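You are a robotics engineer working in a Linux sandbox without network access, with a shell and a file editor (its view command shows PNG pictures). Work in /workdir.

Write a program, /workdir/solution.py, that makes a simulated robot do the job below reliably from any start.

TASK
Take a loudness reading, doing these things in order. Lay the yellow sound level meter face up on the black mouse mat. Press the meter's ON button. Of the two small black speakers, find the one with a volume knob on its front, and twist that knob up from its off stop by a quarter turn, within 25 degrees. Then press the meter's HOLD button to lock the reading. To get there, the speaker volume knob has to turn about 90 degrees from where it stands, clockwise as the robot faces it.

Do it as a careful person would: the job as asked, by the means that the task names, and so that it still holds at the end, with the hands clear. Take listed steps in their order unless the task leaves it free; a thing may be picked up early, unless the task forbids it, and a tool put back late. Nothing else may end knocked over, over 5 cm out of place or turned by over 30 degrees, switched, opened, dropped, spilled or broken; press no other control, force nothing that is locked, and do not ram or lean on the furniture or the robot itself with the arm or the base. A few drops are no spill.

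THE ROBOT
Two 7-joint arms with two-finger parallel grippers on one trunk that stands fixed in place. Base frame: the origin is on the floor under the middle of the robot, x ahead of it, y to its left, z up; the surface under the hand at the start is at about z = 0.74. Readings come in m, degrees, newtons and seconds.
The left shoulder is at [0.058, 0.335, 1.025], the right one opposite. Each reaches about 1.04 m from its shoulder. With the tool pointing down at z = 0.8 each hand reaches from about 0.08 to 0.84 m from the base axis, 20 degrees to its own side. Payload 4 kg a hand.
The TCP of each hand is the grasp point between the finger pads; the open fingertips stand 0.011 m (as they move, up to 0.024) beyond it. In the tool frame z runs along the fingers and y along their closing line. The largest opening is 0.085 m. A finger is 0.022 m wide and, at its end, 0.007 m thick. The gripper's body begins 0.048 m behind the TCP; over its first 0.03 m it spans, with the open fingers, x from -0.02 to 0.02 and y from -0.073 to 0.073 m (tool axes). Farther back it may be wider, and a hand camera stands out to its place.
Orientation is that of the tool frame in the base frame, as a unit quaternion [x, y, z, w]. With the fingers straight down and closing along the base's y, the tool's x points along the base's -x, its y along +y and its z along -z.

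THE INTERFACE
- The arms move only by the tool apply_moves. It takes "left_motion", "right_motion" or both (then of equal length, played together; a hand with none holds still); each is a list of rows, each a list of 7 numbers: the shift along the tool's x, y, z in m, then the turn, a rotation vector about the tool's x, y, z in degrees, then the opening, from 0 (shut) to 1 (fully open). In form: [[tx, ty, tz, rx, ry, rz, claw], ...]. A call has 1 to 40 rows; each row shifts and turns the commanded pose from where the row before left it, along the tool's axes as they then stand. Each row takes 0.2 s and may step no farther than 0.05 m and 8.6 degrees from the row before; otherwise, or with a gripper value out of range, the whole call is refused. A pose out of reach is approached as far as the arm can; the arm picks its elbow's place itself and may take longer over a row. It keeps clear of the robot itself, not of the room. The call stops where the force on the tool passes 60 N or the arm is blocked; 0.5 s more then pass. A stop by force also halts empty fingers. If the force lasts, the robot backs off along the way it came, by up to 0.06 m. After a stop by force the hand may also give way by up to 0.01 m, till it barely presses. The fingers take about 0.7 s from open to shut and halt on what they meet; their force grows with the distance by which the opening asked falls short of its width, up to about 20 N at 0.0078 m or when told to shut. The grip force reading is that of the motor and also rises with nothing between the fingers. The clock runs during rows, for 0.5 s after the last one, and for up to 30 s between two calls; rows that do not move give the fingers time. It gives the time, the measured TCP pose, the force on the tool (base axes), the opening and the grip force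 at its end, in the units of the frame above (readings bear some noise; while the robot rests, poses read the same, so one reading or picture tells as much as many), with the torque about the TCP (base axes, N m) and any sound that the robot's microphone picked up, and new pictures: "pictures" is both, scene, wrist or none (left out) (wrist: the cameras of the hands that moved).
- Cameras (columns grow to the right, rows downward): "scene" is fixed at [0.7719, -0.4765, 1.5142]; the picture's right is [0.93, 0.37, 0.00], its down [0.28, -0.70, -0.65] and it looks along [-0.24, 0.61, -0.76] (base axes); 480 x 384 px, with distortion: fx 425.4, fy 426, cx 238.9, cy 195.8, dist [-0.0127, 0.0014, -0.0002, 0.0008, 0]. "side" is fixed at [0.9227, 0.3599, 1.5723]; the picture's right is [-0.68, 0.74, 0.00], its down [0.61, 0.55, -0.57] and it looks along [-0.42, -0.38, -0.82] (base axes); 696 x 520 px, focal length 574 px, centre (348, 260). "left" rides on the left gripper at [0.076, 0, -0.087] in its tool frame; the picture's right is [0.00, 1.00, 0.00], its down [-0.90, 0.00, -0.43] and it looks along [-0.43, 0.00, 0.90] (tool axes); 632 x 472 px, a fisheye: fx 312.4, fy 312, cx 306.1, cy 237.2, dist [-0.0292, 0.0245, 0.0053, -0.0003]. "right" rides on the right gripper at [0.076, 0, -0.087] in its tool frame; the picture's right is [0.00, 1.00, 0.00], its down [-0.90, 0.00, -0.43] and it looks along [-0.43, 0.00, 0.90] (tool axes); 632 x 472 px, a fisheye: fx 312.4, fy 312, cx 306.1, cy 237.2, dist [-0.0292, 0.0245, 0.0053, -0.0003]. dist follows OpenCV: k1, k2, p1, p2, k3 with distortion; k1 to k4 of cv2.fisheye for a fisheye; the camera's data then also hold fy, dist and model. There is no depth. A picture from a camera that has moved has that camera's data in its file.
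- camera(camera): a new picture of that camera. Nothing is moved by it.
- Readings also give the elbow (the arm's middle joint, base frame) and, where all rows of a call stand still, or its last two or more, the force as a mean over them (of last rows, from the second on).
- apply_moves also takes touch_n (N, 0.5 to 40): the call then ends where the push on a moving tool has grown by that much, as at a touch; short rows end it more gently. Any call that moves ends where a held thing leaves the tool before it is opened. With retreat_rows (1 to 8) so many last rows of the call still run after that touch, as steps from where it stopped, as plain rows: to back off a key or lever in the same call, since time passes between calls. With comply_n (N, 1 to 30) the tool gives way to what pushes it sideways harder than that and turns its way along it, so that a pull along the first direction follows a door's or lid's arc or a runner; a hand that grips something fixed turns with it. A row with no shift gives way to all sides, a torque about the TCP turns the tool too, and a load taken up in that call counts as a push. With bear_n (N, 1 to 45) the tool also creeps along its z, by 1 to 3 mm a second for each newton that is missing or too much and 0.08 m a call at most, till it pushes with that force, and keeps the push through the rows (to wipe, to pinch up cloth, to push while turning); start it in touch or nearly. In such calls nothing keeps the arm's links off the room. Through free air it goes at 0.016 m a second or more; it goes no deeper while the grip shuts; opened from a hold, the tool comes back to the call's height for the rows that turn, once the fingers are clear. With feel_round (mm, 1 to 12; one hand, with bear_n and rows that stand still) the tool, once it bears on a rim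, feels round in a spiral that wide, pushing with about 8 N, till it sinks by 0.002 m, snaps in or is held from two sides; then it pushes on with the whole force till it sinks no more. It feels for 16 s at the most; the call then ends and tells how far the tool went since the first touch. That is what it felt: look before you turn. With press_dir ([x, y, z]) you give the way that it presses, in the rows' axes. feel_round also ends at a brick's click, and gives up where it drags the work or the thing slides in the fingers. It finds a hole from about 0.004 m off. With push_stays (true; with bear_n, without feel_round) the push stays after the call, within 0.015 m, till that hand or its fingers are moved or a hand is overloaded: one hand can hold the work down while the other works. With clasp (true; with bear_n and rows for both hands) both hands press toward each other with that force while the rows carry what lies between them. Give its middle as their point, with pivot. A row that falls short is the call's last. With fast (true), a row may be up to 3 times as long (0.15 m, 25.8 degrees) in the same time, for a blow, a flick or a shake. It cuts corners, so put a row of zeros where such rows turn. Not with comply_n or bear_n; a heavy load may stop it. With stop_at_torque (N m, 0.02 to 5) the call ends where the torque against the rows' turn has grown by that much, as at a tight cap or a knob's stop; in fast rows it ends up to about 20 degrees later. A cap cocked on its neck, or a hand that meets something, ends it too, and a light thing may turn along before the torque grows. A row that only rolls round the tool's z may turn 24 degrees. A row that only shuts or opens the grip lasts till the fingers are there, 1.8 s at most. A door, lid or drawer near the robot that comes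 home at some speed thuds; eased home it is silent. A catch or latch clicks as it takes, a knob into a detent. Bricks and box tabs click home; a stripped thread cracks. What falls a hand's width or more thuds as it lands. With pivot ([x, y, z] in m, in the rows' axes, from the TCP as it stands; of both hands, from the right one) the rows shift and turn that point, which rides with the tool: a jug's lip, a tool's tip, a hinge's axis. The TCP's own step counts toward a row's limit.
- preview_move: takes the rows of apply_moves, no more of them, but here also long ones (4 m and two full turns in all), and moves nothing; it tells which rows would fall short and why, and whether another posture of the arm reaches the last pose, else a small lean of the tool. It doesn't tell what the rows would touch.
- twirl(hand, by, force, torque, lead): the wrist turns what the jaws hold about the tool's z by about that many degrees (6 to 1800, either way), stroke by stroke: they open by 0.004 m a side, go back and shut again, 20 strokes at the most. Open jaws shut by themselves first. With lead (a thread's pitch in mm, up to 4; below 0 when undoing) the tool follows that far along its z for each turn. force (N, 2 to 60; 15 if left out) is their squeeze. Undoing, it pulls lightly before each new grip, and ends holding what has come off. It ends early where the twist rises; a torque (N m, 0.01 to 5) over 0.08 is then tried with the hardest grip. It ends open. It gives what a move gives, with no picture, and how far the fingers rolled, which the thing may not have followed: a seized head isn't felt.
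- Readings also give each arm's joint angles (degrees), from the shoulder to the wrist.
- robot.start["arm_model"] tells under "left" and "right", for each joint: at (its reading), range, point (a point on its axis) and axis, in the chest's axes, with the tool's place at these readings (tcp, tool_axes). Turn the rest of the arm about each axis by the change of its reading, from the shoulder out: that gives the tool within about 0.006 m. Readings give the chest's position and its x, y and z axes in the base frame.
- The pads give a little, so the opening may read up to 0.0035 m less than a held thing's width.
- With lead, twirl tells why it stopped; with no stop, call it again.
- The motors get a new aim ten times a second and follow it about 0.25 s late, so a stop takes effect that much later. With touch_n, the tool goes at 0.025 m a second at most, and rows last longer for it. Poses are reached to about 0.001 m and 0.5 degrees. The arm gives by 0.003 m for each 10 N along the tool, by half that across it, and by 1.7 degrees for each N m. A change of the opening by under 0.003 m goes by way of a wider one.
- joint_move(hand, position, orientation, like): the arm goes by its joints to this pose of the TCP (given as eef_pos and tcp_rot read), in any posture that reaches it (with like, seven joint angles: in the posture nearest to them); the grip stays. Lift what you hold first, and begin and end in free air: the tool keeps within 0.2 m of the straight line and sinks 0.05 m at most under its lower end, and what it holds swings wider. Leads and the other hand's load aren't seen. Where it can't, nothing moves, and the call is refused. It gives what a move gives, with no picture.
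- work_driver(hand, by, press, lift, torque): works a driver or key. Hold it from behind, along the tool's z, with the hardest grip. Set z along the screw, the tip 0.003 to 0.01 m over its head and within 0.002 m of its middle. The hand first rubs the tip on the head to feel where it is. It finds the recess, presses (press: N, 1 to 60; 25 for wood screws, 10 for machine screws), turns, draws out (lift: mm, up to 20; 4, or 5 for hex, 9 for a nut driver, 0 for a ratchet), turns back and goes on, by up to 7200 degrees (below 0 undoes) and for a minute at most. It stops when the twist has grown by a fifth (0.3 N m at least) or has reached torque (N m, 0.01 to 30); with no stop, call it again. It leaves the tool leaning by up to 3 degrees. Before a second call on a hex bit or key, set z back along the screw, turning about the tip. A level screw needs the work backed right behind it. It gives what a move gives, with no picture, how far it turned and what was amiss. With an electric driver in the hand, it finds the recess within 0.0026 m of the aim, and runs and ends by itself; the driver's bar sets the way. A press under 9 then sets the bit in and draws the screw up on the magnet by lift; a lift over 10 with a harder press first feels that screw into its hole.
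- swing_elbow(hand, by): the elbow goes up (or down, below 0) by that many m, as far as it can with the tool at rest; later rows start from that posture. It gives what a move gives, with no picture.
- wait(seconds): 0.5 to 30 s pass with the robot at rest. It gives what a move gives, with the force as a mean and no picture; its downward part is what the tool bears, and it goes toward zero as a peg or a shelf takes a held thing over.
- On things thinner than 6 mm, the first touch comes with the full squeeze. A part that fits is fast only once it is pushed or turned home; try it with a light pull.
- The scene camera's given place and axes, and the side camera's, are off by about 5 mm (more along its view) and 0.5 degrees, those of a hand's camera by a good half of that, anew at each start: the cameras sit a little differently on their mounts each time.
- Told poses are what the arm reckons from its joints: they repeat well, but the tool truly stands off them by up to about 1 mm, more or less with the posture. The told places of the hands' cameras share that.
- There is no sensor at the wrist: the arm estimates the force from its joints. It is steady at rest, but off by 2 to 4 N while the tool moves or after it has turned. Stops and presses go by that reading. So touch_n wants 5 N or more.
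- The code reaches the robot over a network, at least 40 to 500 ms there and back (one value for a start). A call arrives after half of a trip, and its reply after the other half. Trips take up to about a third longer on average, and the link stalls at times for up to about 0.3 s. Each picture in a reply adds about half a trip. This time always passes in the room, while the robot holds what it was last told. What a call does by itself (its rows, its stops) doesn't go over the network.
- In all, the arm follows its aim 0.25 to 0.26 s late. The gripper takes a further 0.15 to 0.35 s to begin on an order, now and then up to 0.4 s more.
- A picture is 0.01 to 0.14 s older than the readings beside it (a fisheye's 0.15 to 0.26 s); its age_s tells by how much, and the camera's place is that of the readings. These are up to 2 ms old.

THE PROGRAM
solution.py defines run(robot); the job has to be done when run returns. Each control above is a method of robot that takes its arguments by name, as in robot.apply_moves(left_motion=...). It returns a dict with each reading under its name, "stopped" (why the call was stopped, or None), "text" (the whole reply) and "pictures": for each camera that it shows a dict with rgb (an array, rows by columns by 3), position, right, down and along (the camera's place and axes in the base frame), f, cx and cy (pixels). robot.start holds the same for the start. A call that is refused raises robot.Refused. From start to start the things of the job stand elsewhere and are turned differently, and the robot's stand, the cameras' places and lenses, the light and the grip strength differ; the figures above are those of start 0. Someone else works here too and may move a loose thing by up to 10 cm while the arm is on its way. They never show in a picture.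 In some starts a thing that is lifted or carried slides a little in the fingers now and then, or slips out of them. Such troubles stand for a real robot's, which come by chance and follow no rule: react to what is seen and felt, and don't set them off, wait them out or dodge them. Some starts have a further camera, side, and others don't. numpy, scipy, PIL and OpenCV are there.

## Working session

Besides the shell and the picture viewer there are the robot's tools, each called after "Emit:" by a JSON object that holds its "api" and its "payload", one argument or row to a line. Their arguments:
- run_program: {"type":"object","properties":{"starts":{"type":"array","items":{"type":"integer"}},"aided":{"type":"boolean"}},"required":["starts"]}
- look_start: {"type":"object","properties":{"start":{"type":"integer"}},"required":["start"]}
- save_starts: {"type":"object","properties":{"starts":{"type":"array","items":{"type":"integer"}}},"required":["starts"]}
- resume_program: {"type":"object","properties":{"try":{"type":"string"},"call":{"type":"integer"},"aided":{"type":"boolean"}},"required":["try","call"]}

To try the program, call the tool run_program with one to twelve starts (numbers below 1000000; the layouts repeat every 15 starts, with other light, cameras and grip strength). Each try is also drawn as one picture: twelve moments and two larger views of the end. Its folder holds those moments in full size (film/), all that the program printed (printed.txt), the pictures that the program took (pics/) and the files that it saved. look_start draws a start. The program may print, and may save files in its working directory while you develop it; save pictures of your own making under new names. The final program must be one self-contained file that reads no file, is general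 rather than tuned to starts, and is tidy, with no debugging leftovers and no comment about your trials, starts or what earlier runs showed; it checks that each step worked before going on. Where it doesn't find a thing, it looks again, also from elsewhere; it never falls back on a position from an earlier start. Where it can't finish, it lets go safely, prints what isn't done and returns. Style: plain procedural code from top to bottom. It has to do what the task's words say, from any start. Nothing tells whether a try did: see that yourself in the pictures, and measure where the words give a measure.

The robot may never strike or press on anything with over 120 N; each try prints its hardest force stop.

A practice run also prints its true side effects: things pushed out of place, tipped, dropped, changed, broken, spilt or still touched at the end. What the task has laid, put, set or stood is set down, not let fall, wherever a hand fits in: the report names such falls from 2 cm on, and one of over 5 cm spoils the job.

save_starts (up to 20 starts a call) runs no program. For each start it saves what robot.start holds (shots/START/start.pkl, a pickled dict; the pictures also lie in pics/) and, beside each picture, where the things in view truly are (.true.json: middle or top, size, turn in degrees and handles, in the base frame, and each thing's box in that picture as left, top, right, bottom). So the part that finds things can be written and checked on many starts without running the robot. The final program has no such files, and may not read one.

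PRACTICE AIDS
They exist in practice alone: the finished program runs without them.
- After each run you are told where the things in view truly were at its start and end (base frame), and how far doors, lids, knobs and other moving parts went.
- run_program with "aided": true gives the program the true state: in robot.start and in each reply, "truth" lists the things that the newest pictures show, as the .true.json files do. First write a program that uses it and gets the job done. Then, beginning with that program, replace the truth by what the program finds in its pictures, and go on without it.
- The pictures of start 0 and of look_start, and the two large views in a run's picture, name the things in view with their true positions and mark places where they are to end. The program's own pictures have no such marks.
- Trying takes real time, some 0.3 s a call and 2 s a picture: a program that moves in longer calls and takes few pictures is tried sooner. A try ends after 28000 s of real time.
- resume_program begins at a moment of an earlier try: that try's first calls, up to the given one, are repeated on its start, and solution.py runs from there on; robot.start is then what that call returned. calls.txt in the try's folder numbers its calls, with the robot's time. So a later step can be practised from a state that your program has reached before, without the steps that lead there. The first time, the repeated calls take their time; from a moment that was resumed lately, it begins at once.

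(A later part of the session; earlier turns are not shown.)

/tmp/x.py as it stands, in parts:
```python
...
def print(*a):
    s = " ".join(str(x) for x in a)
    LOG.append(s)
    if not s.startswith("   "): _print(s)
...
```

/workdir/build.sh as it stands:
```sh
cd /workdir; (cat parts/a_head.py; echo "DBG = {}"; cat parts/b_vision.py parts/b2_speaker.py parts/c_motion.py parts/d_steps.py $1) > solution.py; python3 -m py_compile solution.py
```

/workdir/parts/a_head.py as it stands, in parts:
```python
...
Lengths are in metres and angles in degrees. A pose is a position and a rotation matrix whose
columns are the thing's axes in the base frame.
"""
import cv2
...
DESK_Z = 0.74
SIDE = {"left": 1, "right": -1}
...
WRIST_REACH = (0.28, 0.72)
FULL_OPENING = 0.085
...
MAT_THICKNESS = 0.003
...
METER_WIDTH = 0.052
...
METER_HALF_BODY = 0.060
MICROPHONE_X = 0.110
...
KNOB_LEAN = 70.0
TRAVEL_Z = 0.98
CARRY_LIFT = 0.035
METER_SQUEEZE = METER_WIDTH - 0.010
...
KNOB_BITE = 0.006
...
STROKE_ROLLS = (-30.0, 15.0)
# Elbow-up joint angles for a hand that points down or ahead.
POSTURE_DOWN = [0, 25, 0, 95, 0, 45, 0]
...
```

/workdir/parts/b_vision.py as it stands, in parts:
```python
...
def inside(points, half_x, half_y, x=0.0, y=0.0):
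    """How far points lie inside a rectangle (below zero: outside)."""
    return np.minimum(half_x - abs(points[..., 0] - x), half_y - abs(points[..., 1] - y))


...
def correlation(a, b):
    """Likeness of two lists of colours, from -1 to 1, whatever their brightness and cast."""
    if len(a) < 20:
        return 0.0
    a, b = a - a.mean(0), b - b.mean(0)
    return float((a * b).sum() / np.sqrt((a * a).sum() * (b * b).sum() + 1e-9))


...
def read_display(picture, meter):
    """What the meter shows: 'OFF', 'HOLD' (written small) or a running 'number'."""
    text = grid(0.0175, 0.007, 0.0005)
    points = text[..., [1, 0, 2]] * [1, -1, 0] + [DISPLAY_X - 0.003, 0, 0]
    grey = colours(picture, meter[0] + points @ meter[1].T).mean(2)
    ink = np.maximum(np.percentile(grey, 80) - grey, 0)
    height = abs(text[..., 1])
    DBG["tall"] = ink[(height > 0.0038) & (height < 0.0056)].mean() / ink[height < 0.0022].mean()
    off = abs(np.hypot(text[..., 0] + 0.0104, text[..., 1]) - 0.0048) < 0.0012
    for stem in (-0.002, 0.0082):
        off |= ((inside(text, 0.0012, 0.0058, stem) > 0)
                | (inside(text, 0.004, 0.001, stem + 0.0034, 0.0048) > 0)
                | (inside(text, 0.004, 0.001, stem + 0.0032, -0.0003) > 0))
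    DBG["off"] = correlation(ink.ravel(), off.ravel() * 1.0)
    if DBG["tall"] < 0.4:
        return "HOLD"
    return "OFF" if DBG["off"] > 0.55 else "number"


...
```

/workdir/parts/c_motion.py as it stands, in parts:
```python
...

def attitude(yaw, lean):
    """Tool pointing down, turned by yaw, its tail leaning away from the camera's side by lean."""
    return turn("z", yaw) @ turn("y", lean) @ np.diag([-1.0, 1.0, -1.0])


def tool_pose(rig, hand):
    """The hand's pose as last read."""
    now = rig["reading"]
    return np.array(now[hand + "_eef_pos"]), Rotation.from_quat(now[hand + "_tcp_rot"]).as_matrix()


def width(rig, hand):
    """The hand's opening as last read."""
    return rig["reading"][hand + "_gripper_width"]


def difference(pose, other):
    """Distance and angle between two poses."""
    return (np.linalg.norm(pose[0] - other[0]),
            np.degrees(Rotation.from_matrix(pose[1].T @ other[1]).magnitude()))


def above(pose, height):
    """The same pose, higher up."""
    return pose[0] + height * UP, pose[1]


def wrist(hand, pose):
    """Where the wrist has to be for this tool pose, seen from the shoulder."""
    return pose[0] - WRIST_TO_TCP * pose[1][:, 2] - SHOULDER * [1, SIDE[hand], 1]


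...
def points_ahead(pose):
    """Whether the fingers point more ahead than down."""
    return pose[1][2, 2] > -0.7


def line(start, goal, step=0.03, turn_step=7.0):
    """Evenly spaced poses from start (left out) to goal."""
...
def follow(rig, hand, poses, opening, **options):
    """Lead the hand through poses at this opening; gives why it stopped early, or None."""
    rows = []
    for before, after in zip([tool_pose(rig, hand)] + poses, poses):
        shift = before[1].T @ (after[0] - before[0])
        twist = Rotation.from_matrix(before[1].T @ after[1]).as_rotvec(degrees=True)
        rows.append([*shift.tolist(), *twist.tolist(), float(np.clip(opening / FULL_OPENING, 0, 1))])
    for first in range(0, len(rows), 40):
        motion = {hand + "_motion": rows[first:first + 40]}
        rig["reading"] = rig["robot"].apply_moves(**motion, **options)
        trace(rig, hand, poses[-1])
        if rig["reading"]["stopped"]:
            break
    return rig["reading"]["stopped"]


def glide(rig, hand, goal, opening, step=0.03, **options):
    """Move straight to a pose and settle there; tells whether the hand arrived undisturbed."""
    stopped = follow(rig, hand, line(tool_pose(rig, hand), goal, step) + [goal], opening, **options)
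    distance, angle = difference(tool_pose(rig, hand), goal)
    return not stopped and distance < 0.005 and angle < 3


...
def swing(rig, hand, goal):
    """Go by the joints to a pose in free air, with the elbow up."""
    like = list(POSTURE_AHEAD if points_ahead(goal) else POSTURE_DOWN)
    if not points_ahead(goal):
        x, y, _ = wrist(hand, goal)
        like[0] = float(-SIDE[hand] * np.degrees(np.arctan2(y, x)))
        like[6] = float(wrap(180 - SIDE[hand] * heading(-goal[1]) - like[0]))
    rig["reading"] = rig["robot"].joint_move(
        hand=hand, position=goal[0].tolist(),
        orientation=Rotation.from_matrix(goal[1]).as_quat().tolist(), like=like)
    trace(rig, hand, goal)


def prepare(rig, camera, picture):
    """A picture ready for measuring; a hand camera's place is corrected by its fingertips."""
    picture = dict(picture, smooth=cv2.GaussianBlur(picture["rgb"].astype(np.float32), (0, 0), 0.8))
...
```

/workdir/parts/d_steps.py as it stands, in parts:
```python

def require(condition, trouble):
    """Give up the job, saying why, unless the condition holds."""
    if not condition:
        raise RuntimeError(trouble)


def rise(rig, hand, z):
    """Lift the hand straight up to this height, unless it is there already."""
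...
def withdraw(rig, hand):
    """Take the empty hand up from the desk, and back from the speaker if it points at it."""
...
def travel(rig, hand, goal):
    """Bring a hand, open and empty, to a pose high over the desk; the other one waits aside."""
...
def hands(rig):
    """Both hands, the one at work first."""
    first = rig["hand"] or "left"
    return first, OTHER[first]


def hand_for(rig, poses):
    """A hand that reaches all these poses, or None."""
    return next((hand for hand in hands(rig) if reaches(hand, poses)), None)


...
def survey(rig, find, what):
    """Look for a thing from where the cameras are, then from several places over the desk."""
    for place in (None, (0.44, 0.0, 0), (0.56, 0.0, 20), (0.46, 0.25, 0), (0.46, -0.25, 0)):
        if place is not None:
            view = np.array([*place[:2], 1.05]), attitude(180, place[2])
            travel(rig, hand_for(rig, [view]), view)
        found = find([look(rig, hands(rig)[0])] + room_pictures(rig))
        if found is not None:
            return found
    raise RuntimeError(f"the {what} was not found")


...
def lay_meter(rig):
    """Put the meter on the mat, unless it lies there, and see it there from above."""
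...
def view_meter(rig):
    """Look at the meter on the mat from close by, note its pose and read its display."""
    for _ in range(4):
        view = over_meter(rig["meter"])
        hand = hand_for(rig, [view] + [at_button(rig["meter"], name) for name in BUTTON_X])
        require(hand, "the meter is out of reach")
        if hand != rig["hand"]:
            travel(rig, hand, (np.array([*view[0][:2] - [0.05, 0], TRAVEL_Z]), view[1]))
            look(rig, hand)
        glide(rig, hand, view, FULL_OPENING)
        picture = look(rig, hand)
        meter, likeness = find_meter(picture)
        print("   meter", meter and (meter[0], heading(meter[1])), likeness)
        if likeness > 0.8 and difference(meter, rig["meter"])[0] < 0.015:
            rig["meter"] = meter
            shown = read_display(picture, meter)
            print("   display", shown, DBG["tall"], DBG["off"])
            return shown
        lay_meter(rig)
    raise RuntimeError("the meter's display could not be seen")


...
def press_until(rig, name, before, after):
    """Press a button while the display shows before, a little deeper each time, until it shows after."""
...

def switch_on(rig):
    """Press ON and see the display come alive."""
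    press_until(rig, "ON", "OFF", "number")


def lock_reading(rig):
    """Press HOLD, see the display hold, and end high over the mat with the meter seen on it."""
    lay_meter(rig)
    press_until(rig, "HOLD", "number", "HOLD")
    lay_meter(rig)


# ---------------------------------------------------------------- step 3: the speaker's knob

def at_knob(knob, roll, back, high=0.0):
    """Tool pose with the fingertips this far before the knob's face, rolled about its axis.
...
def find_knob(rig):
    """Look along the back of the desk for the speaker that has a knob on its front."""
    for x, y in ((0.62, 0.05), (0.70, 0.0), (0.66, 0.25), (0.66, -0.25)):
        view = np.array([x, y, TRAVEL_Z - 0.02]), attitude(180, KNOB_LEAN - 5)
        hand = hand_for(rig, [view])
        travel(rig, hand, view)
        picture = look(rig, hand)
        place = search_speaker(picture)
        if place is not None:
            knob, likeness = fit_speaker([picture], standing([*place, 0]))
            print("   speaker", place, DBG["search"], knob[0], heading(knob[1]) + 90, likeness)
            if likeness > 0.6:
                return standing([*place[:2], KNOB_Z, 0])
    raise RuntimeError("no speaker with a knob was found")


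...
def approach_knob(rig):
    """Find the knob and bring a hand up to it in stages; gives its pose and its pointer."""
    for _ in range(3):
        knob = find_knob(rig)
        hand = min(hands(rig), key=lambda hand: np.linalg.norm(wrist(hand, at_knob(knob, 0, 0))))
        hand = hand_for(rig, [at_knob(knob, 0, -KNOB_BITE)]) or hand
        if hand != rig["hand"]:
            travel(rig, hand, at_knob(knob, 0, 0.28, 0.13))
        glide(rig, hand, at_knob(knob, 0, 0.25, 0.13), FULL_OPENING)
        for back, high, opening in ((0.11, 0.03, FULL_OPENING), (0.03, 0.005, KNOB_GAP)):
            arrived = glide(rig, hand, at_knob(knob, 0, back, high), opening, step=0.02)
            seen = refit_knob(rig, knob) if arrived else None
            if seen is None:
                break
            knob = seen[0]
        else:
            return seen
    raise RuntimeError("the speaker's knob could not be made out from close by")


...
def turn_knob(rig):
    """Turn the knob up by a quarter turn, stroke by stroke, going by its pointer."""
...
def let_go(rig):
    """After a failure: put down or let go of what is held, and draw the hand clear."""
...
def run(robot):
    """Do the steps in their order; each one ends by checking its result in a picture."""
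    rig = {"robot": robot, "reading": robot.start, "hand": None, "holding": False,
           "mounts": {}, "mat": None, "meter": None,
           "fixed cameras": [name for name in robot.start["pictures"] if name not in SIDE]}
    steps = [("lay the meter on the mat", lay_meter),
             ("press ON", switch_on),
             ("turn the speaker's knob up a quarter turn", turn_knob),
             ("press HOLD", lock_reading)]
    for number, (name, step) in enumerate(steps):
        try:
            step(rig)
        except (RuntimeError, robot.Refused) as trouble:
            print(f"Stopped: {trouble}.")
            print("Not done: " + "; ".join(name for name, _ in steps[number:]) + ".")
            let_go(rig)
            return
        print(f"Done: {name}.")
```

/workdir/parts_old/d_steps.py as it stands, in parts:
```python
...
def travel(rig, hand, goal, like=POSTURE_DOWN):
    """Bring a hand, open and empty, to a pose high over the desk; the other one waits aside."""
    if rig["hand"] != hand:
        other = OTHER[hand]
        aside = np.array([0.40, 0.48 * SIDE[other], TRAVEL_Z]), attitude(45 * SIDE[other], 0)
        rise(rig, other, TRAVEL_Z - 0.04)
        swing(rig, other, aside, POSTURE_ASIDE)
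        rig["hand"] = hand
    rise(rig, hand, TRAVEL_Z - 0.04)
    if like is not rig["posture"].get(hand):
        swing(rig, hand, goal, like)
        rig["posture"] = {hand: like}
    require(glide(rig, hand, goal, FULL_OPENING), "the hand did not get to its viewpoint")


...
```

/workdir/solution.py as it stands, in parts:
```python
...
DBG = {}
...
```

View /workdir/v/survey.png

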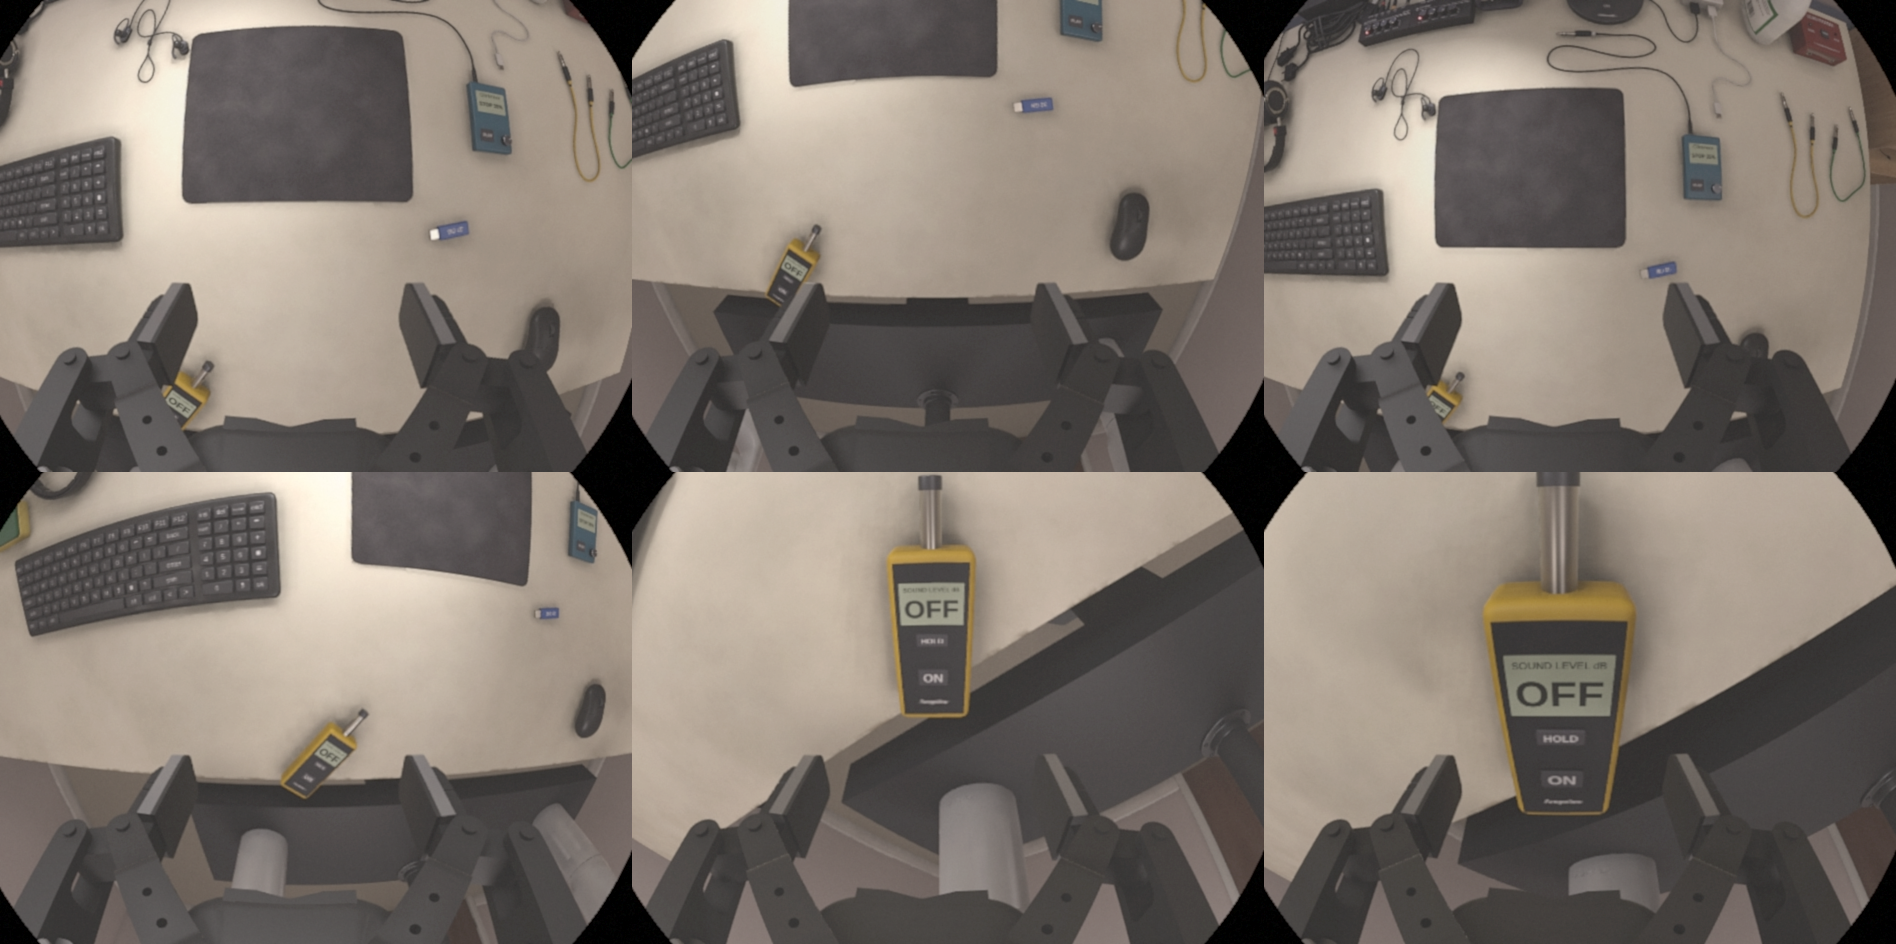

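```bash
cd /workdir; rm -rf parts_dev; cp -r parts parts_dev; cat > /tmp/strip.py <<'E'
import re
src = "".join(open(f"/workdir/parts_dev/{n}.py").read() for n in ("a_head", "b_vision", "b2_speaker", "c_motion", "d_steps"))
def sub(a, b):
    global src
    assert src.count(a) == 1, (src.count(a), a)
    src = src.replace(a, b)

src = re.sub(r'\n\ndef trace\(.*?extra or ""\)\n', '', src, flags=re.S)
src = re.sub(r'^ *trace\(.*\n', '', src, flags=re.M)
src = re.sub(r'^ *print\("   .*\n', '', src, flags=re.M)
src = re.sub(r'^ *DBG\["(mat|search|pointer)"\] = .*\n', '', src, flags=re.M)

sub('''    DBG["tall"] = ink[(height > 0.0038) & (height < 0.0056)].mean() / ink[height < 0.0022].mean()
    off = abs(np.hypot(text[..., 0] + 0.0104, text[..., 1]) - 0.0048) < 0.0012
    for stem in (-0.002, 0.0082):
        off |= ((inside(text, 0.0012, 0.0058, stem) > 0)
                | (inside(text, 0.004, 0.001, stem + 0.0034, 0.0048) > 0)
                | (inside(text, 0.004, 0.001, stem + 0.0032, -0.0003) > 0))
    DBG["off"] = correlation(ink.ravel(), off.ravel() * 1.0)
    if DBG["tall"] < 0.4:
        return "HOLD"
    return "OFF" if DBG["off"] > 0.55 else "number"
''', '''    if ink[(height > 0.0038) & (height < 0.0056)].mean() < 0.4 * ink[height < 0.0022].mean():
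        return "HOLD"
    word_off = abs(np.hypot(text[..., 0] + 0.0104, text[..., 1]) - 0.0048) < 0.0012
    for stem in (-0.002, 0.0082):
        word_off |= ((inside(text, 0.0012, 0.0058, stem) > 0)
                     | (inside(text, 0.004, 0.001, stem + 0.0034, 0.0048) > 0)
                     | (inside(text, 0.004, 0.001, stem + 0.0032, -0.0003) > 0))
    return "OFF" if correlation(ink.ravel(), word_off.ravel() * 1.0) > 0.55 else "number"
''')
sub('''            shown = read_display(picture, meter)
            return shown
''', '''            return read_display(picture, meter)
''')

sub('''
def require(condition, trouble):
    """Give up the job, saying why, unless the condition holds."""
    if not condition:
        raise RuntimeError(trouble)

''', '''
''')
sub('''def attitude(yaw, lean):''', '''def require(condition, trouble):
    """Give up the job, saying why, unless the condition holds."""
    if not condition:
        raise RuntimeError(trouble)


def attitude(yaw, lean):''')

sub('''    """Go by the joints to a pose in free air, with the elbow up."""''',
    '''    """Go to a pose in free air: by the joints with the elbow up, or else in a straight line."""''')
sub('''    rig["reading"] = rig["robot"].joint_move(
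        hand=hand, position=goal[0].tolist(),
        orientation=Rotation.from_matrix(goal[1]).as_quat().tolist(), like=like)
''', '''    try:
        rig["reading"] = rig["robot"].joint_move(
            hand=hand, position=goal[0].tolist(),
            orientation=Rotation.from_matrix(goal[1]).as_quat().tolist(), like=like)
    except rig["robot"].Refused:
        glide(rig, hand, goal, width(rig, hand))
    require(difference(tool_pose(rig, hand), goal)[0] < 0.05, f"the {hand} arm is held up")
''')

sub('''    for place in (None, (0.44, 0.0, 0), (0.56, 0.0, 20), (0.46, 0.25, 0), (0.46, -0.25, 0)):
        if place is not None:
            view = np.array([*place[:2], 1.05]), attitude(180, place[2])
            travel(rig, hand_for(rig, [view]), view)
''', '''    for lookout in (None, *DESK_LOOKOUTS):
        if lookout is not None:
            x, y, lean = lookout
            view = np.array([x, y, LOOKOUT_Z]), attitude(180, lean)
            travel(rig, hand_for(rig, [view]), view)
''')
sub('''    for x, y in ((0.62, 0.05), (0.70, 0.0), (0.66, 0.25), (0.66, -0.25)):
        view = np.array([x, y, TRAVEL_Z - 0.02]), attitude(180, KNOB_LEAN - 5)
''', '''    for x, y, lean in WALL_LOOKOUTS:
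        view = np.array([x, y, TRAVEL_Z - 0.02]), attitude(180, lean)
''')
sub('''# Elbow-up joint angles''', '''# Places (x, y and the tool's lean) from which the hand camera searches the desk and its back.
LOOKOUT_Z = 1.05
DESK_LOOKOUTS = ((0.40, 0.0, -5), (0.40, 0.22, -5), (0.56, 0.0, 20), (0.40, -0.22, -5))
WALL_LOOKOUTS = ((0.62, 0.05, 65), (0.70, 0.0, 65), (0.66, 0.25, 65), (0.66, -0.25, 65))
# Elbow-up joint angles''')

sub('''        hand = min(hands(rig), key=lambda hand: np.linalg.norm(wrist(hand, at_knob(knob, 0, 0))))
        hand = hand_for(rig, [at_knob(knob, 0, -KNOB_BITE)]) or hand
''', '''        grip = at_knob(knob, 0, -KNOB_BITE)
        hand = hand_for(rig, [grip]) or ("left" if grip[0][1] > 0 else "right")
''')

sub('''def switch_on(rig):
    """Press ON and see the display come alive."""
    press_until(rig, "ON", "OFF", "number")


def lock_reading(rig):
    """Press HOLD, see the display hold, and end high over the mat with the meter seen on it."""
    lay_meter(rig)
    press_until(rig, "HOLD", "number", "HOLD")
    lay_meter(rig)


''', '')
src = src[:src.index('    steps = [("lay the meter')] + '''    to_do = ["lay the meter on the mat", "press ON", "turn the speaker's knob up", "press HOLD"]
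    try:
        lay_meter(rig)
        print(f"Done: {to_do.pop(0)}.")

        press_until(rig, "ON", before="OFF", after="number")
        print(f"Done: {to_do.pop(0)}.")

        turn_knob(rig)
        print(f"Done: {to_do.pop(0)}.")

        # Going back over the mat draws the hand clear and checks that the meter still lies there.
        lay_meter(rig)
        press_until(rig, "HOLD", before="number", after="HOLD")
        lay_meter(rig)
        print(f"Done: {to_do.pop(0)}.")
    except (RuntimeError, robot.Refused) as trouble:
        print(f"Stopped: {trouble}.")
        print(f"Not done: {'; '.join(to_do)}.")
        let_go(rig)
'''
src = re.sub(r'\n+# -{20,} ', lambda m: '\n\n\n' + m.group(0).lstrip('\n'), src)
src = re.sub(r'(\S)\n{1,2}def ', lambda m: m.group(0), src)
src = re.sub(r'\n{4,}', '\n\n\n', src)
open("/workdir/final.py", "w").write(src)
E
python3 /tmp/strip.py && python3 -m py_compile final.py; grep -n 'DBG\|trace\|print' final.py; awk 'length>100{print FILENAME": "FNR": "length}' final.py; python3 -m pyflakes final.py 2>&1 | head; python3 -m pycodestyle --max-line-length=100 final.py 2>&1 | head -30
for c in $(grep -oE '^[A-Z_]+ =' final.py | tr -d ' ='); do n=$(grep -cw $c final.py); [ $n -lt 2 ] && echo unused $c; done; for c in $(grep -oP '^def \K\w+' final.py); do n=$(grep -cw $c final.py); [ $n -lt 2 ] && echo unused $c; done; wc -l final.py
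```

```text
728:        print("The meter slipped out of the fingers.")
915:        print(f"The hand could not be drawn clear: {trouble}.")
926:        print(f"Done: {to_do.pop(0)}.")
929:        print(f"Done: {to_do.pop(0)}.")
932:        print(f"Done: {to_do.pop(0)}.")
938:        print(f"Done: {to_do.pop(0)}.")
940:        print(f"Stopped: {trouble}.")
941:        print(f"Not done: {'; '.join(to_do)}.")
final.py: 331: 102
final.py: 459: 101
final.py: 483: 101
final.py: 563: 106
final.py: 640: 101
final.py: 721: 102
final.py: 755: 103
final.py: 759: 102
final.py: 797: 105
python3.13: No module named pyflakes
python3.13: No module named pycodestyle
unused run
942 final.py
```

```bash
cd /workdir; for n in 331 459 483 563 640 721 755 759 797; do sed -n "${n}p" final.py; done; echo ------; sed -n '60,80p;325,340p;405,425p;520,600p' final.py
```

```text
    outline = np.array([[x, y, 0] for x in (-METER_HALF_BODY, METER_HALF_BODY) for y in (-side, side)]
    return all(WRIST_REACH[0] < np.linalg.norm(wrist(hand, pose)) < WRIST_REACH[1] for pose in poses)
        rows.append([*shift.tolist(), *twist.tolist(), float(np.clip(opening / FULL_OPENING, 0, 1))])
        swing(rig, other, (np.array([0.40, 0.48 * SIDE[other], TRAVEL_Z]), attitude(45 * SIDE[other], 0)))
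    """Tool pose that lays the meter on the mat's near half, crosswise if it can. None if too far."""
        if not glide(rig, hand, above(release, CARRY_LIFT - MAT_THICKNESS), METER_SQUEEZE, step=0.02):
    return np.array([x - 0.025, y, DESK_Z + 0.11]), attitude(180, np.interp(x, (0.60, 0.76), (15, 30)))
    """Tool pose at which one corner of the shut fingertips just touches the middle of this button."""
    """Press a button while the display shows before, a little deeper each time, until it shows after."""
------
KNOB_TURN = 90.0
STROKE_ROLLS = (-30.0, 15.0)
# Places (x, y and the tool's lean) from which the hand camera searches the desk and its back.
LOOKOUT_Z = 1.05
DESK_LOOKOUTS = ((0.40, 0.0, -5), (0.40, 0.22, -5), (0.56, 0.0, 20), (0.40, -0.22, -5))
WALL_LOOKOUTS = ((0.62, 0.05, 65), (0.70, 0.0, 65), (0.66, 0.25, 65), (0.66, -0.25, 65))
# Elbow-up joint angles for a hand that points down or ahead.
POSTURE_DOWN = [0, 25, 0, 95, 0, 45, 0]
POSTURE_AHEAD = [20, 50, 0, 110, -40, -50, 20]


# ---------------------------------------------------------------- geometry and pictures

def turn(axis, degrees):
    """Rotation matrix about the axis 'x', 'y' or 'z'."""
    return Rotation.from_euler(axis, degrees, degrees=True).as_matrix()


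def wrap(degrees, span=360.0):
    """The same angle, brought as near to zero as steps of span allow."""
    return (degrees + span / 2) % span - span / 2
    return "OFF" if correlation(ink.ravel(), word_off.ravel() * 1.0) > 0.55 else "number"


def margin_on_mat(meter, mat):
    """How far the meter's outline stays inside the mat's edge (below zero: it sticks out)."""
    side = METER_WIDTH / 2
    outline = np.array([[x, y, 0] for x in (-METER_HALF_BODY, METER_HALF_BODY) for y in (-side, side)]
                       + [[MICROPHONE_X, 0, 0]])
    return inside((meter[0] + outline @ meter[1].T - mat[0]) @ mat[1], *MAT_HALF).min()


# ---------------------------------------------------------------- finding the speaker's knob

def standing(values):
    """Pose of the speaker's knob from x, y, z and the yaw by which it is turned from the robot."""
    return np.array(values[:3]), turn("z", values[3] - 90) @ turn("x", 90 - SPEAKER_LEAN)
    angles = np.arange(0.0, 360.0, 1.5)
    spokes = np.stack([np.sin(np.radians(angles)), np.cos(np.radians(angles)), 0 * angles], -1)
    points = knob[0] + (np.linspace(0.0055, 0.0095, 7)[:, None, None] * spokes) @ knob[1].T
    grey = colours(picture, points).mean(2)
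    light = np.maximum(grey - np.median(grey, axis=1, keepdims=True), 0).mean(0)
    off = wrap(angles - angles[light.argmax()])
    mark = abs(off) < 20
    if light.max() < max(3.0, 2 * light[~mark].max()) or not visible(picture, points).all():
        return None
    return wrap(angles[light.argmax()] + np.average(off[mark], weights=light[mark] ** 2))


# ---------------------------------------------------------------- moving and looking

def require(condition, trouble):
    """Give up the job, saying why, unless the condition holds."""
    if not condition:
        raise RuntimeError(trouble)


def attitude(yaw, lean):
def prepare(rig, camera, picture):
    """A picture ready for measuring; a hand camera's place is corrected by its fingertips."""
    picture = dict(picture, smooth=cv2.GaussianBlur(picture["rgb"].astype(np.float32), (0, 0), 0.8))
    if camera in SIDE:
        position, rotation = picture["tool"] = tool_pose(rig, camera)
        picture["width"] = width(rig, camera)
        mount, clearness = rig["mounts"].get(camera, (None, 0.65))
        if clearness < 0.95 and picture["width"] > FULL_OPENING - 0.001:
            found = find_mount(picture)
            if found[1] > clearness:
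                mount, clearness = rig["mounts"][camera] = found
        if mount is not None:
            picture["position"] = position + rotation @ mount
    return picture


def look(rig, camera):
    """A new picture from this camera."""
    reply = rig["robot"].camera(camera=camera)
    return prepare(rig, camera, reply["pictures"][camera])


def rise(rig, hand, z):
    """Lift the hand straight up to this height, unless it is there already."""
    position, rotation = tool_pose(rig, hand)
    if position[2] < z - 0.01:
        glide(rig, hand, (np.array([*position[:2], z]), rotation), width(rig, hand))


def withdraw(rig, hand):
    """Take the empty hand up from the desk, and back from the speaker if it points at it."""
    position, rotation = pose = tool_pose(rig, hand)
    back = min(position[0], 0.66 if points_ahead(pose) else position[0] - 0.03)
    if position[2] < TRAVEL_Z - 0.04 or position[0] > 0.7:
        glide(rig, hand, (np.array([max(back, 0.3), position[1], TRAVEL_Z - 0.02]), rotation),
              width(rig, hand))


def travel(rig, hand, goal):
    """Bring a hand, open and empty, to a pose high over the desk; the other one waits aside."""
    if rig["hand"] != hand:
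        other = OTHER[hand]
        withdraw(rig, other)
        swing(rig, other, (np.array([0.40, 0.48 * SIDE[other], TRAVEL_Z]), attitude(45 * SIDE[other], 0)))
        rig["hand"] = hand
    withdraw(rig, hand)
    swing(rig, hand, goal)
    set_opening(rig, hand, FULL_OPENING)


def hands(rig):
    """Both hands, the one at work first."""
    first = rig["hand"] or "left"
    return first, OTHER[first]


def hand_for(rig, poses):
    """A hand that reaches all these poses, or None."""
    return next((hand for hand in hands(rig) if reaches(hand, poses)), None)


def room_pictures(rig):
    """New pictures from the fixed cameras."""
    return [look(rig, camera) for camera in rig["fixed cameras"]]


def survey(rig, find, what):
    """Look for a thing from where the cameras are, then from several places over the desk."""
    for lookout in (None, *DESK_LOOKOUTS):
        if lookout is not None:
            x, y, lean = lookout
            view = np.array([x, y, LOOKOUT_Z]), attitude(180, lean)
            travel(rig, hand_for(rig, [view]), view)
        found = find([look(rig, hands(rig)[0])] + room_pictures(rig))
        if found is not None:
            return found
    raise RuntimeError(f"the {what} was not found")


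def spot_meter(pictures):
    """The meter's pose from the first of these pictures that shows it well, or None."""
```

```bash
cd /workdir; cat > /tmp/tidy.py <<'E'
src = open("/workdir/final.py").read()
def sub(a, b):
    global src
    assert src.count(a) == 1, (src.count(a), a)
    src = src.replace(a, b)
sub('''    side = METER_WIDTH / 2
    outline = np.array([[x, y, 0] for x in (-METER_HALF_BODY, METER_HALF_BODY) for y in (-side, side)]
                       + [[MICROPHONE_X, 0, 0]])
''', '''    x, y = METER_HALF_BODY, METER_WIDTH / 2
    outline = np.array([[x, y, 0], [x, -y, 0], [-x, y, 0], [-x, -y, 0], [MICROPHONE_X, 0, 0]])
''')
sub('''    return all(WRIST_REACH[0] < np.linalg.norm(wrist(hand, pose)) < WRIST_REACH[1] for pose in poses)
''', '''    nearest, farthest = WRIST_REACH
    return all(nearest < np.linalg.norm(wrist(hand, pose)) < farthest for pose in poses)
''')
sub('''    rows = []
    for before''', '''    claw = float(np.clip(opening / FULL_OPENING, 0, 1))
    rows = []
    for before''')
sub('''*twist.tolist(), float(np.clip(opening / FULL_OPENING, 0, 1))])''', '''*twist.tolist(), claw])''')
sub('''        withdraw(rig, other)
        swing(rig, other, (np.array([0.40, 0.48 * SIDE[other], TRAVEL_Z]), attitude(45 * SIDE[other], 0)))
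''', '''        aside = np.array([0.40, 0.48 * SIDE[other], TRAVEL_Z]), attitude(45 * SIDE[other], 0)
        withdraw(rig, other)
        swing(rig, other, aside)
''')
sub('''"""Tool pose that lays the meter on the mat's near half, crosswise if it can. None if too far."""''',
    '''"""Tool pose that lays the meter on the mat's near half, best crosswise. None if too far."""''')
sub('''        if not glide(rig, hand, above(release, CARRY_LIFT - MAT_THICKNESS), METER_SQUEEZE, step=0.02):
''', '''        over_mat = above(release, CARRY_LIFT - MAT_THICKNESS)
        if not glide(rig, hand, over_mat, METER_SQUEEZE, step=0.02):
''')
sub('''    return np.array([x - 0.025, y, DESK_Z + 0.11]), attitude(180, np.interp(x, (0.60, 0.76), (15, 30)))
''', '''    lean = np.interp(x, (0.60, 0.76), (15, 30))
    return np.array([x - 0.025, y, DESK_Z + 0.11]), attitude(180, lean)
''')
sub('''"""Tool pose at which one corner of the shut fingertips just touches the middle of this button."""''',
    '''"""Tool pose at which one corner of the shut fingertips just touches this button's middle."""''')
sub('''"""Press a button while the display shows before, a little deeper each time, until it shows after."""''',
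    '''"""Press a button, a little deeper each time, until the display goes from before to after."""''')
sub('''    back = min(position[0], 0.66 if points_ahead(pose) else position[0] - 0.03)
''', '''    back = min(position[0], 0.66) if points_ahead(pose) else position[0] - 0.03
''')
sub('''columns are the thing's axes in the base frame.
''', '''columns are the thing's axes in the base frame. The dict called rig holds the robot, its latest
reading, the hand at work and where things were last seen.
''')
open("/workdir/final.py", "w").write(src)
E
python3 /tmp/tidy.py && python3 -m py_compile final.py; awk 'length>100{print FNR": "length}' final.py; sed -n '600,950p' final.py
```

```text
def spot_meter(pictures):
    """The meter's pose from the first of these pictures that shows it well, or None."""
    for picture in pictures:
        meter, likeness = find_meter(picture)
        if likeness > 0.7:
            return meter
    return None


# ---------------------------------------------------------------- step 1: the meter onto the mat

def inspect_mat(rig):
    """Look straight down on the mat and note where it lies; gives the hand camera's picture."""
    for _ in range(4):
        x, y, _ = rig["mat"][0]
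        view = np.array([np.clip(x - 0.16, 0.42, 0.62), y, TRAVEL_Z]), attitude(180, WORK_LEAN)
        hand = hand_for(rig, [view])
        require(hand, "the mat is out of reach")
        travel(rig, hand, view)
        picture = look(rig, hand)
        mat = find_mat([picture])
        if mat is not None:
            rig["mat"] = mat
            return picture
        rig["mat"] = survey(rig, find_mat, "mouse mat")
    raise RuntimeError("the mouse mat could not be made out from above")


def grip_on(meter, yaw, lean):
    """Tool pose for holding the meter across its body, turned the way that is nearer to yaw."""
    return (np.array([*meter[0][:2], DESK_Z + METER_HEIGHT]),
            attitude(yaw + wrap(heading(meter[1]) - yaw, 180), lean))


def carried(meter, grip, tool):
    """Where the meter is when the tool that took it at the pose grip stands at the pose tool."""
    rotation = tool[1] @ grip[1].T
    return tool[0] + rotation @ (meter[0] - grip[0]), rotation @ meter[1]


def plan_release(meter, grip, mat, hand):
    """Tool pose that lays the meter on the mat's near half, best crosswise. None if too far."""
    skew = wrap(heading(mat[1]), 90)
    for yaw in (90, 135, 180):
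        spin = turn("z", yaw * SIDE[hand] + skew - heading(-grip[1]))
        middle = mat[0] - (spin @ meter[1])[:, 0] * (MICROPHONE_X - METER_HALF_BODY) / 2
        for nearer in (0.015, 0.03, 0.045, 0.06, 0.08):
            release = middle - nearer * turn("z", skew)[:, 0] + METER_HEIGHT * UP, spin @ grip[1]
            if (reaches(hand, [release, above(release, CARRY_LIFT)])
                    and margin_on_mat(carried(meter, grip, release), mat) > 0.012):
                return release
    return None


def plan_grip(rig, meter):
    """The hand, the tool's lean and the grip with which the meter can be taken to the mat."""
    for lean in GRIP_LEANS:
        for hand in hands(rig):
            grip = grip_on(meter, 115 * SIDE[hand], lean)
            if (reaches(hand, [grip, above(grip, 0.18)])
                    and plan_release(meter, grip, rig["mat"], hand) is not None):
                return hand, lean, grip
    raise RuntimeError("neither hand reaches both the meter and the mat")


def holds_meter(rig, hand):
    """Whether the squeezing fingers are kept apart by the meter."""
    return abs(width(rig, hand) - METER_WIDTH) < 0.005


def grasp_meter(rig, meter):
    """Close in on the meter, looking again at each stage, and grip it.

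    Gives the meter's pose as gripped, or None with the hand open and raised.
    """
    hand, lean, grip = plan_grip(rig, meter)
    travel(rig, hand, above(grip, 0.18))
    for height, allowed in ((0.11, 0.04), (0.055, 0.008), (0.025, 0.004)):
        arrived = glide(rig, hand, above(grip, height), FULL_OPENING)
        meter, likeness = find_meter(look(rig, hand))
        if not arrived or likeness < 0.8:
            break
        aim, grip = grip, grip_on(meter, heading(-grip[1]), lean)
        distance, angle = difference(aim, grip)
        if max(distance, np.radians(angle) * METER_HALF_BODY) > allowed:
            break
    else:
        if glide(rig, hand, grip, FULL_OPENING, step=0.005, touch_n=9):
            set_opening(rig, hand, METER_SQUEEZE)
            if holds_meter(rig, hand):
                rig["holding"] = True
                return meter
            set_opening(rig, hand, FULL_OPENING)
    rise(rig, hand, DESK_Z + 0.18)
    return None


def set_down(rig, hand):
    """Lower the meter until it is felt to rest, let go and lift the hand off it."""
    for _ in range(3):
        position, rotation = tool_pose(rig, hand)
        if not holds_meter(rig, hand):
            break
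        lowest = np.array([*position[:2], DESK_Z + METER_HEIGHT - 0.004]), rotation
        follow(rig, hand, line((position, rotation), lowest, 0.002), METER_SQUEEZE, touch_n=7)
        z = tool_pose(rig, hand)[0][2]
        if z < DESK_Z + METER_HEIGHT + MAT_THICKNESS + 0.002 or z > position[2] - 0.0015:
            break
    set_opening(rig, hand, FULL_OPENING)
    rig["holding"] = False
    rise(rig, hand, DESK_Z + 0.10)


def carry_meter(rig, meter):
    """Take the gripped meter to the mat, low over the desk, and set it down there."""
    hand = rig["hand"]
    grip = tool_pose(rig, hand)
    glide(rig, hand, above(grip, CARRY_LIFT), METER_SQUEEZE, step=0.01)
    for _ in range(3):
        release = plan_release(meter, grip, rig["mat"], hand)
        if release is None or not holds_meter(rig, hand):
            break
        over_mat = above(release, CARRY_LIFT - MAT_THICKNESS)
        if not glide(rig, hand, over_mat, METER_SQUEEZE, step=0.02):
            continue
        mat = find_mat([look(rig, hand)] + room_pictures(rig))
        if mat is None or margin_on_mat(carried(meter, grip, release), mat) > 0.005:
            break
        rig["mat"] = mat
    if not holds_meter(rig, hand):
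        print("The meter slipped out of the fingers.")
    set_down(rig, hand)


def lay_meter(rig):
    """Put the meter on the mat, unless it lies there, and see it there from above."""
    if rig["mat"] is None:
        rig["mat"] = survey(rig, find_mat, "mouse mat")
    for _ in range(8):
        meter = spot_meter([inspect_mat(rig)])
        if meter is not None and margin_on_mat(meter, rig["mat"]) > 0.004:
            rig["meter"] = meter
            return
        for _ in range(4):
            meter = grasp_meter(rig, meter or survey(rig, spot_meter, "sound level meter"))
            if meter is not None:
                break
        require(meter, "the meter could not be gripped")
        carry_meter(rig, meter)
    raise RuntimeError("the meter did not come to lie on the mat")


# ---------------------------------------------------------------- steps 2 and 4: the buttons

def over_meter(meter):
    """Tool pose for reading the meter; the farther away it lies, the more the tool leans back."""
    x, y, _ = meter[0]
    lean = np.interp(x, (0.60, 0.76), (15, 30))
    return np.array([x - 0.025, y, DESK_Z + 0.11]), attitude(180, lean)


def at_button(meter, name):
    """Tool pose at which one corner of the shut fingertips just touches this button's middle."""
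    x, y, _ = meter[0] + BUTTON_X[name] * meter[1][:, 0]
    top = np.array([x, y, DESK_Z + MAT_THICKNESS + METER_HEIGHT + BUTTON_HEIGHT])
    rotation = over_meter(meter)[1] @ turn("x", -10)
    return top - rotation @ SHUT_CORNER, rotation


def view_meter(rig):
    """Look at the meter on the mat from close by, note its pose and read its display."""
    for _ in range(4):
        view = over_meter(rig["meter"])
        hand = hand_for(rig, [view] + [at_button(rig["meter"], name) for name in BUTTON_X])
        require(hand, "the meter is out of reach")
        if hand != rig["hand"]:
            travel(rig, hand, (np.array([*view[0][:2] - [0.05, 0], TRAVEL_Z]), view[1]))
            look(rig, hand)
        glide(rig, hand, view, FULL_OPENING)
        picture = look(rig, hand)
        meter, likeness = find_meter(picture)
        if likeness > 0.8 and difference(meter, rig["meter"])[0] < 0.015:
            rig["meter"] = meter
            return read_display(picture, meter)
        lay_meter(rig)
    raise RuntimeError("the meter's display could not be seen")


def tap_button(rig, name, depth):
    """Push one of the meter's buttons down and let it go at once, so that it switches only once."""
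    hand = rig["hand"]
    touch = at_button(rig["meter"], name)
    set_opening(rig, hand, 0)
    if glide(rig, hand, above(touch, 0.025), 0) and glide(rig, hand, above(touch, 0.008), 0):
        follow(rig, hand, [above(touch, -depth), above(touch, 0.025)], 0)
    rise(rig, hand, DESK_Z + 0.11)
    set_opening(rig, hand, FULL_OPENING)


def press_until(rig, name, before, after):
    """Press a button, a little deeper each time, until the display goes from before to after."""
    shown = view_meter(rig)
    for attempt in range(6):
        if shown != before:
            break
        tap_button(rig, name, TAP_DEPTH + 0.0006 * attempt)
        shown = view_meter(rig)
    require(shown == after, f"the display shows {shown} where it should show {after}")


# ---------------------------------------------------------------- step 3: the speaker's knob

def at_knob(knob, roll, back, high=0.0):
    """Tool pose with the fingertips this far before the knob's face, rolled about its axis.

    The tool dips more steeply than the axis does, which keeps its body off the desk.
    """
    axis = -knob[1][:, 2]
    rotation = (Rotation.from_rotvec(axis * roll, degrees=True).as_matrix()
                @ attitude(heading(knob[1]) - 90, KNOB_LEAN))
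    return knob[0] - axis * back - rotation[:, 2] * SHUT_TIP + high * UP, rotation


def find_knob(rig):
    """Look along the back of the desk for the speaker that has a knob on its front."""
    for x, y, lean in WALL_LOOKOUTS:
        view = np.array([x, y, TRAVEL_Z - 0.02]), attitude(180, lean)
        hand = hand_for(rig, [view])
        travel(rig, hand, view)
        picture = look(rig, hand)
        place = search_speaker(picture)
        if place is not None:
            knob, likeness = fit_speaker([picture], standing([*place, 0]))
            if likeness > 0.6:
                return standing([*place[:2], KNOB_Z, 0])
    raise RuntimeError("no speaker with a knob was found")


def refit_knob(rig, knob):
    """The knob's pose and pointer in a new picture, or None where it is not found in its place."""
    picture = look(rig, rig["hand"])
    fitted, likeness = fit_speaker([picture], knob)
    pointer = read_pointer(picture, fitted)
    if likeness < 0.6 or pointer is None or abs(fitted[0][2] - KNOB_Z) > 0.015:
        return None
    return fitted, pointer


def approach_knob(rig):
    """Find the knob and bring a hand up to it in stages; gives its pose and its pointer."""
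    for _ in range(3):
        knob = find_knob(rig)
        grip = at_knob(knob, 0, -KNOB_BITE)
        hand = hand_for(rig, [grip]) or ("left" if grip[0][1] > 0 else "right")
        if hand != rig["hand"]:
            travel(rig, hand, at_knob(knob, 0, 0.28, 0.13))
        glide(rig, hand, at_knob(knob, 0, 0.25, 0.13), FULL_OPENING)
        for back, high, opening in ((0.11, 0.03, FULL_OPENING), (0.03, 0.005, KNOB_GAP)):
            arrived = glide(rig, hand, at_knob(knob, 0, back, high), opening, step=0.02)
            seen = refit_knob(rig, knob) if arrived else None
            if seen is None:
                break
            knob = seen[0]
        else:
            return seen
    raise RuntimeError("the speaker's knob could not be made out from close by")


def stroke(rig, knob, degrees, bite):
    """Grip the knob, turn it by so much, let go and back off; tells whether it was gripped."""
    hand = rig["hand"]
    first = (SIDE[hand] * sum(STROKE_ROLLS) - degrees) / 2
    gripped = False
    if glide(rig, hand, at_knob(knob, first, 0.012), KNOB_GAP, step=0.01):
        goal = at_knob(knob, first, -bite)
        glide(rig, hand, goal, KNOB_GAP, step=0.003, touch_n=7)
        bite -= (tool_pose(rig, hand)[0] - goal[0]) @ knob[1][:, 2]
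        if bite > 0.003:
            set_opening(rig, hand, KNOB_SQUEEZE)
            gripped = abs(width(rig, hand) - KNOB_WIDTH) < 0.004
            if gripped:
                rolls = np.linspace(first, first + degrees, int(abs(degrees) / 5) + 2)[1:]
                follow(rig, hand, [at_knob(knob, roll, -bite) for roll in rolls], KNOB_SQUEEZE)
            set_opening(rig, hand, KNOB_GAP)
    position, rotation = tool_pose(rig, hand)
    glide(rig, hand, (position + 0.025 * knob[1][:, 2], rotation), KNOB_GAP, step=0.008)
    return gripped


def turn_knob(rig):
    """Turn the knob up by a quarter turn, stroke by stroke, going by its pointer."""
    knob, pointer = approach_knob(rig)
    goal = pointer + KNOB_TURN
    bite = KNOB_BITE
    widest = STROKE_ROLLS[1] - STROKE_ROLLS[0]
    for _ in range(8):
        missing = wrap(goal - pointer)
        if abs(missing) < 10:
            return
        if not stroke(rig, knob, float(np.clip(missing, -widest, widest)), bite):
            bite = min(bite + 0.0015, KNOB_DEPTH)
        glide(rig, rig["hand"], at_knob(knob, 0, 0.03, 0.005), KNOB_GAP, step=0.01)
        knob, pointer = refit_knob(rig, knob) or approach_knob(rig)
    require(abs(wrap(goal - pointer)) < 15, "the knob did not follow the fingers")


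# ---------------------------------------------------------------- the job

def let_go(rig):
    """After a failure: put down or let go of what is held, and draw the hand clear."""
    hand = rig["hand"]
    try:
        if rig["holding"]:
            set_down(rig, hand)
        if hand is not None:
            set_opening(rig, hand, max(KNOB_GAP, width(rig, hand)))
            withdraw(rig, hand)
    except rig["robot"].Refused as trouble:
        print(f"The hand could not be drawn clear: {trouble}.")


def run(robot):
    """Do the steps in their order; each one ends by checking its result in a picture."""
    rig = {"robot": robot, "reading": robot.start, "hand": None, "holding": False,
           "mounts": {}, "mat": None, "meter": None,
           "fixed cameras": [name for name in robot.start["pictures"] if name not in SIDE]}
    to_do = ["lay the meter on the mat", "press ON", "turn the speaker's knob up", "press HOLD"]
    try:
        lay_meter(rig)
        print(f"Done: {to_do.pop(0)}.")

        press_until(rig, "ON", before="OFF", after="number")
        print(f"Done: {to_do.pop(0)}.")

        turn_knob(rig)
        print(f"Done: {to_do.pop(0)}.")

        # Going back over the mat draws the hand clear and checks that the meter still lies there.
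        lay_meter(rig)
        press_until(rig, "HOLD", before="number", after="HOLD")
        lay_meter(rig)
        print(f"Done: {to_do.pop(0)}.")
    except (RuntimeError, robot.Refused) as trouble:
        print(f"Stopped: {trouble}.")
        print(f"Not done: {'; '.join(to_do)}.")
        let_go(rig)
```

```bash
cd /workdir; cp final.py solution.py; python3 -m py_compile solution.py; md5sum solution.py
```

```text
cabae11fdb11b03bf8bf15375507b642  solution.py
```

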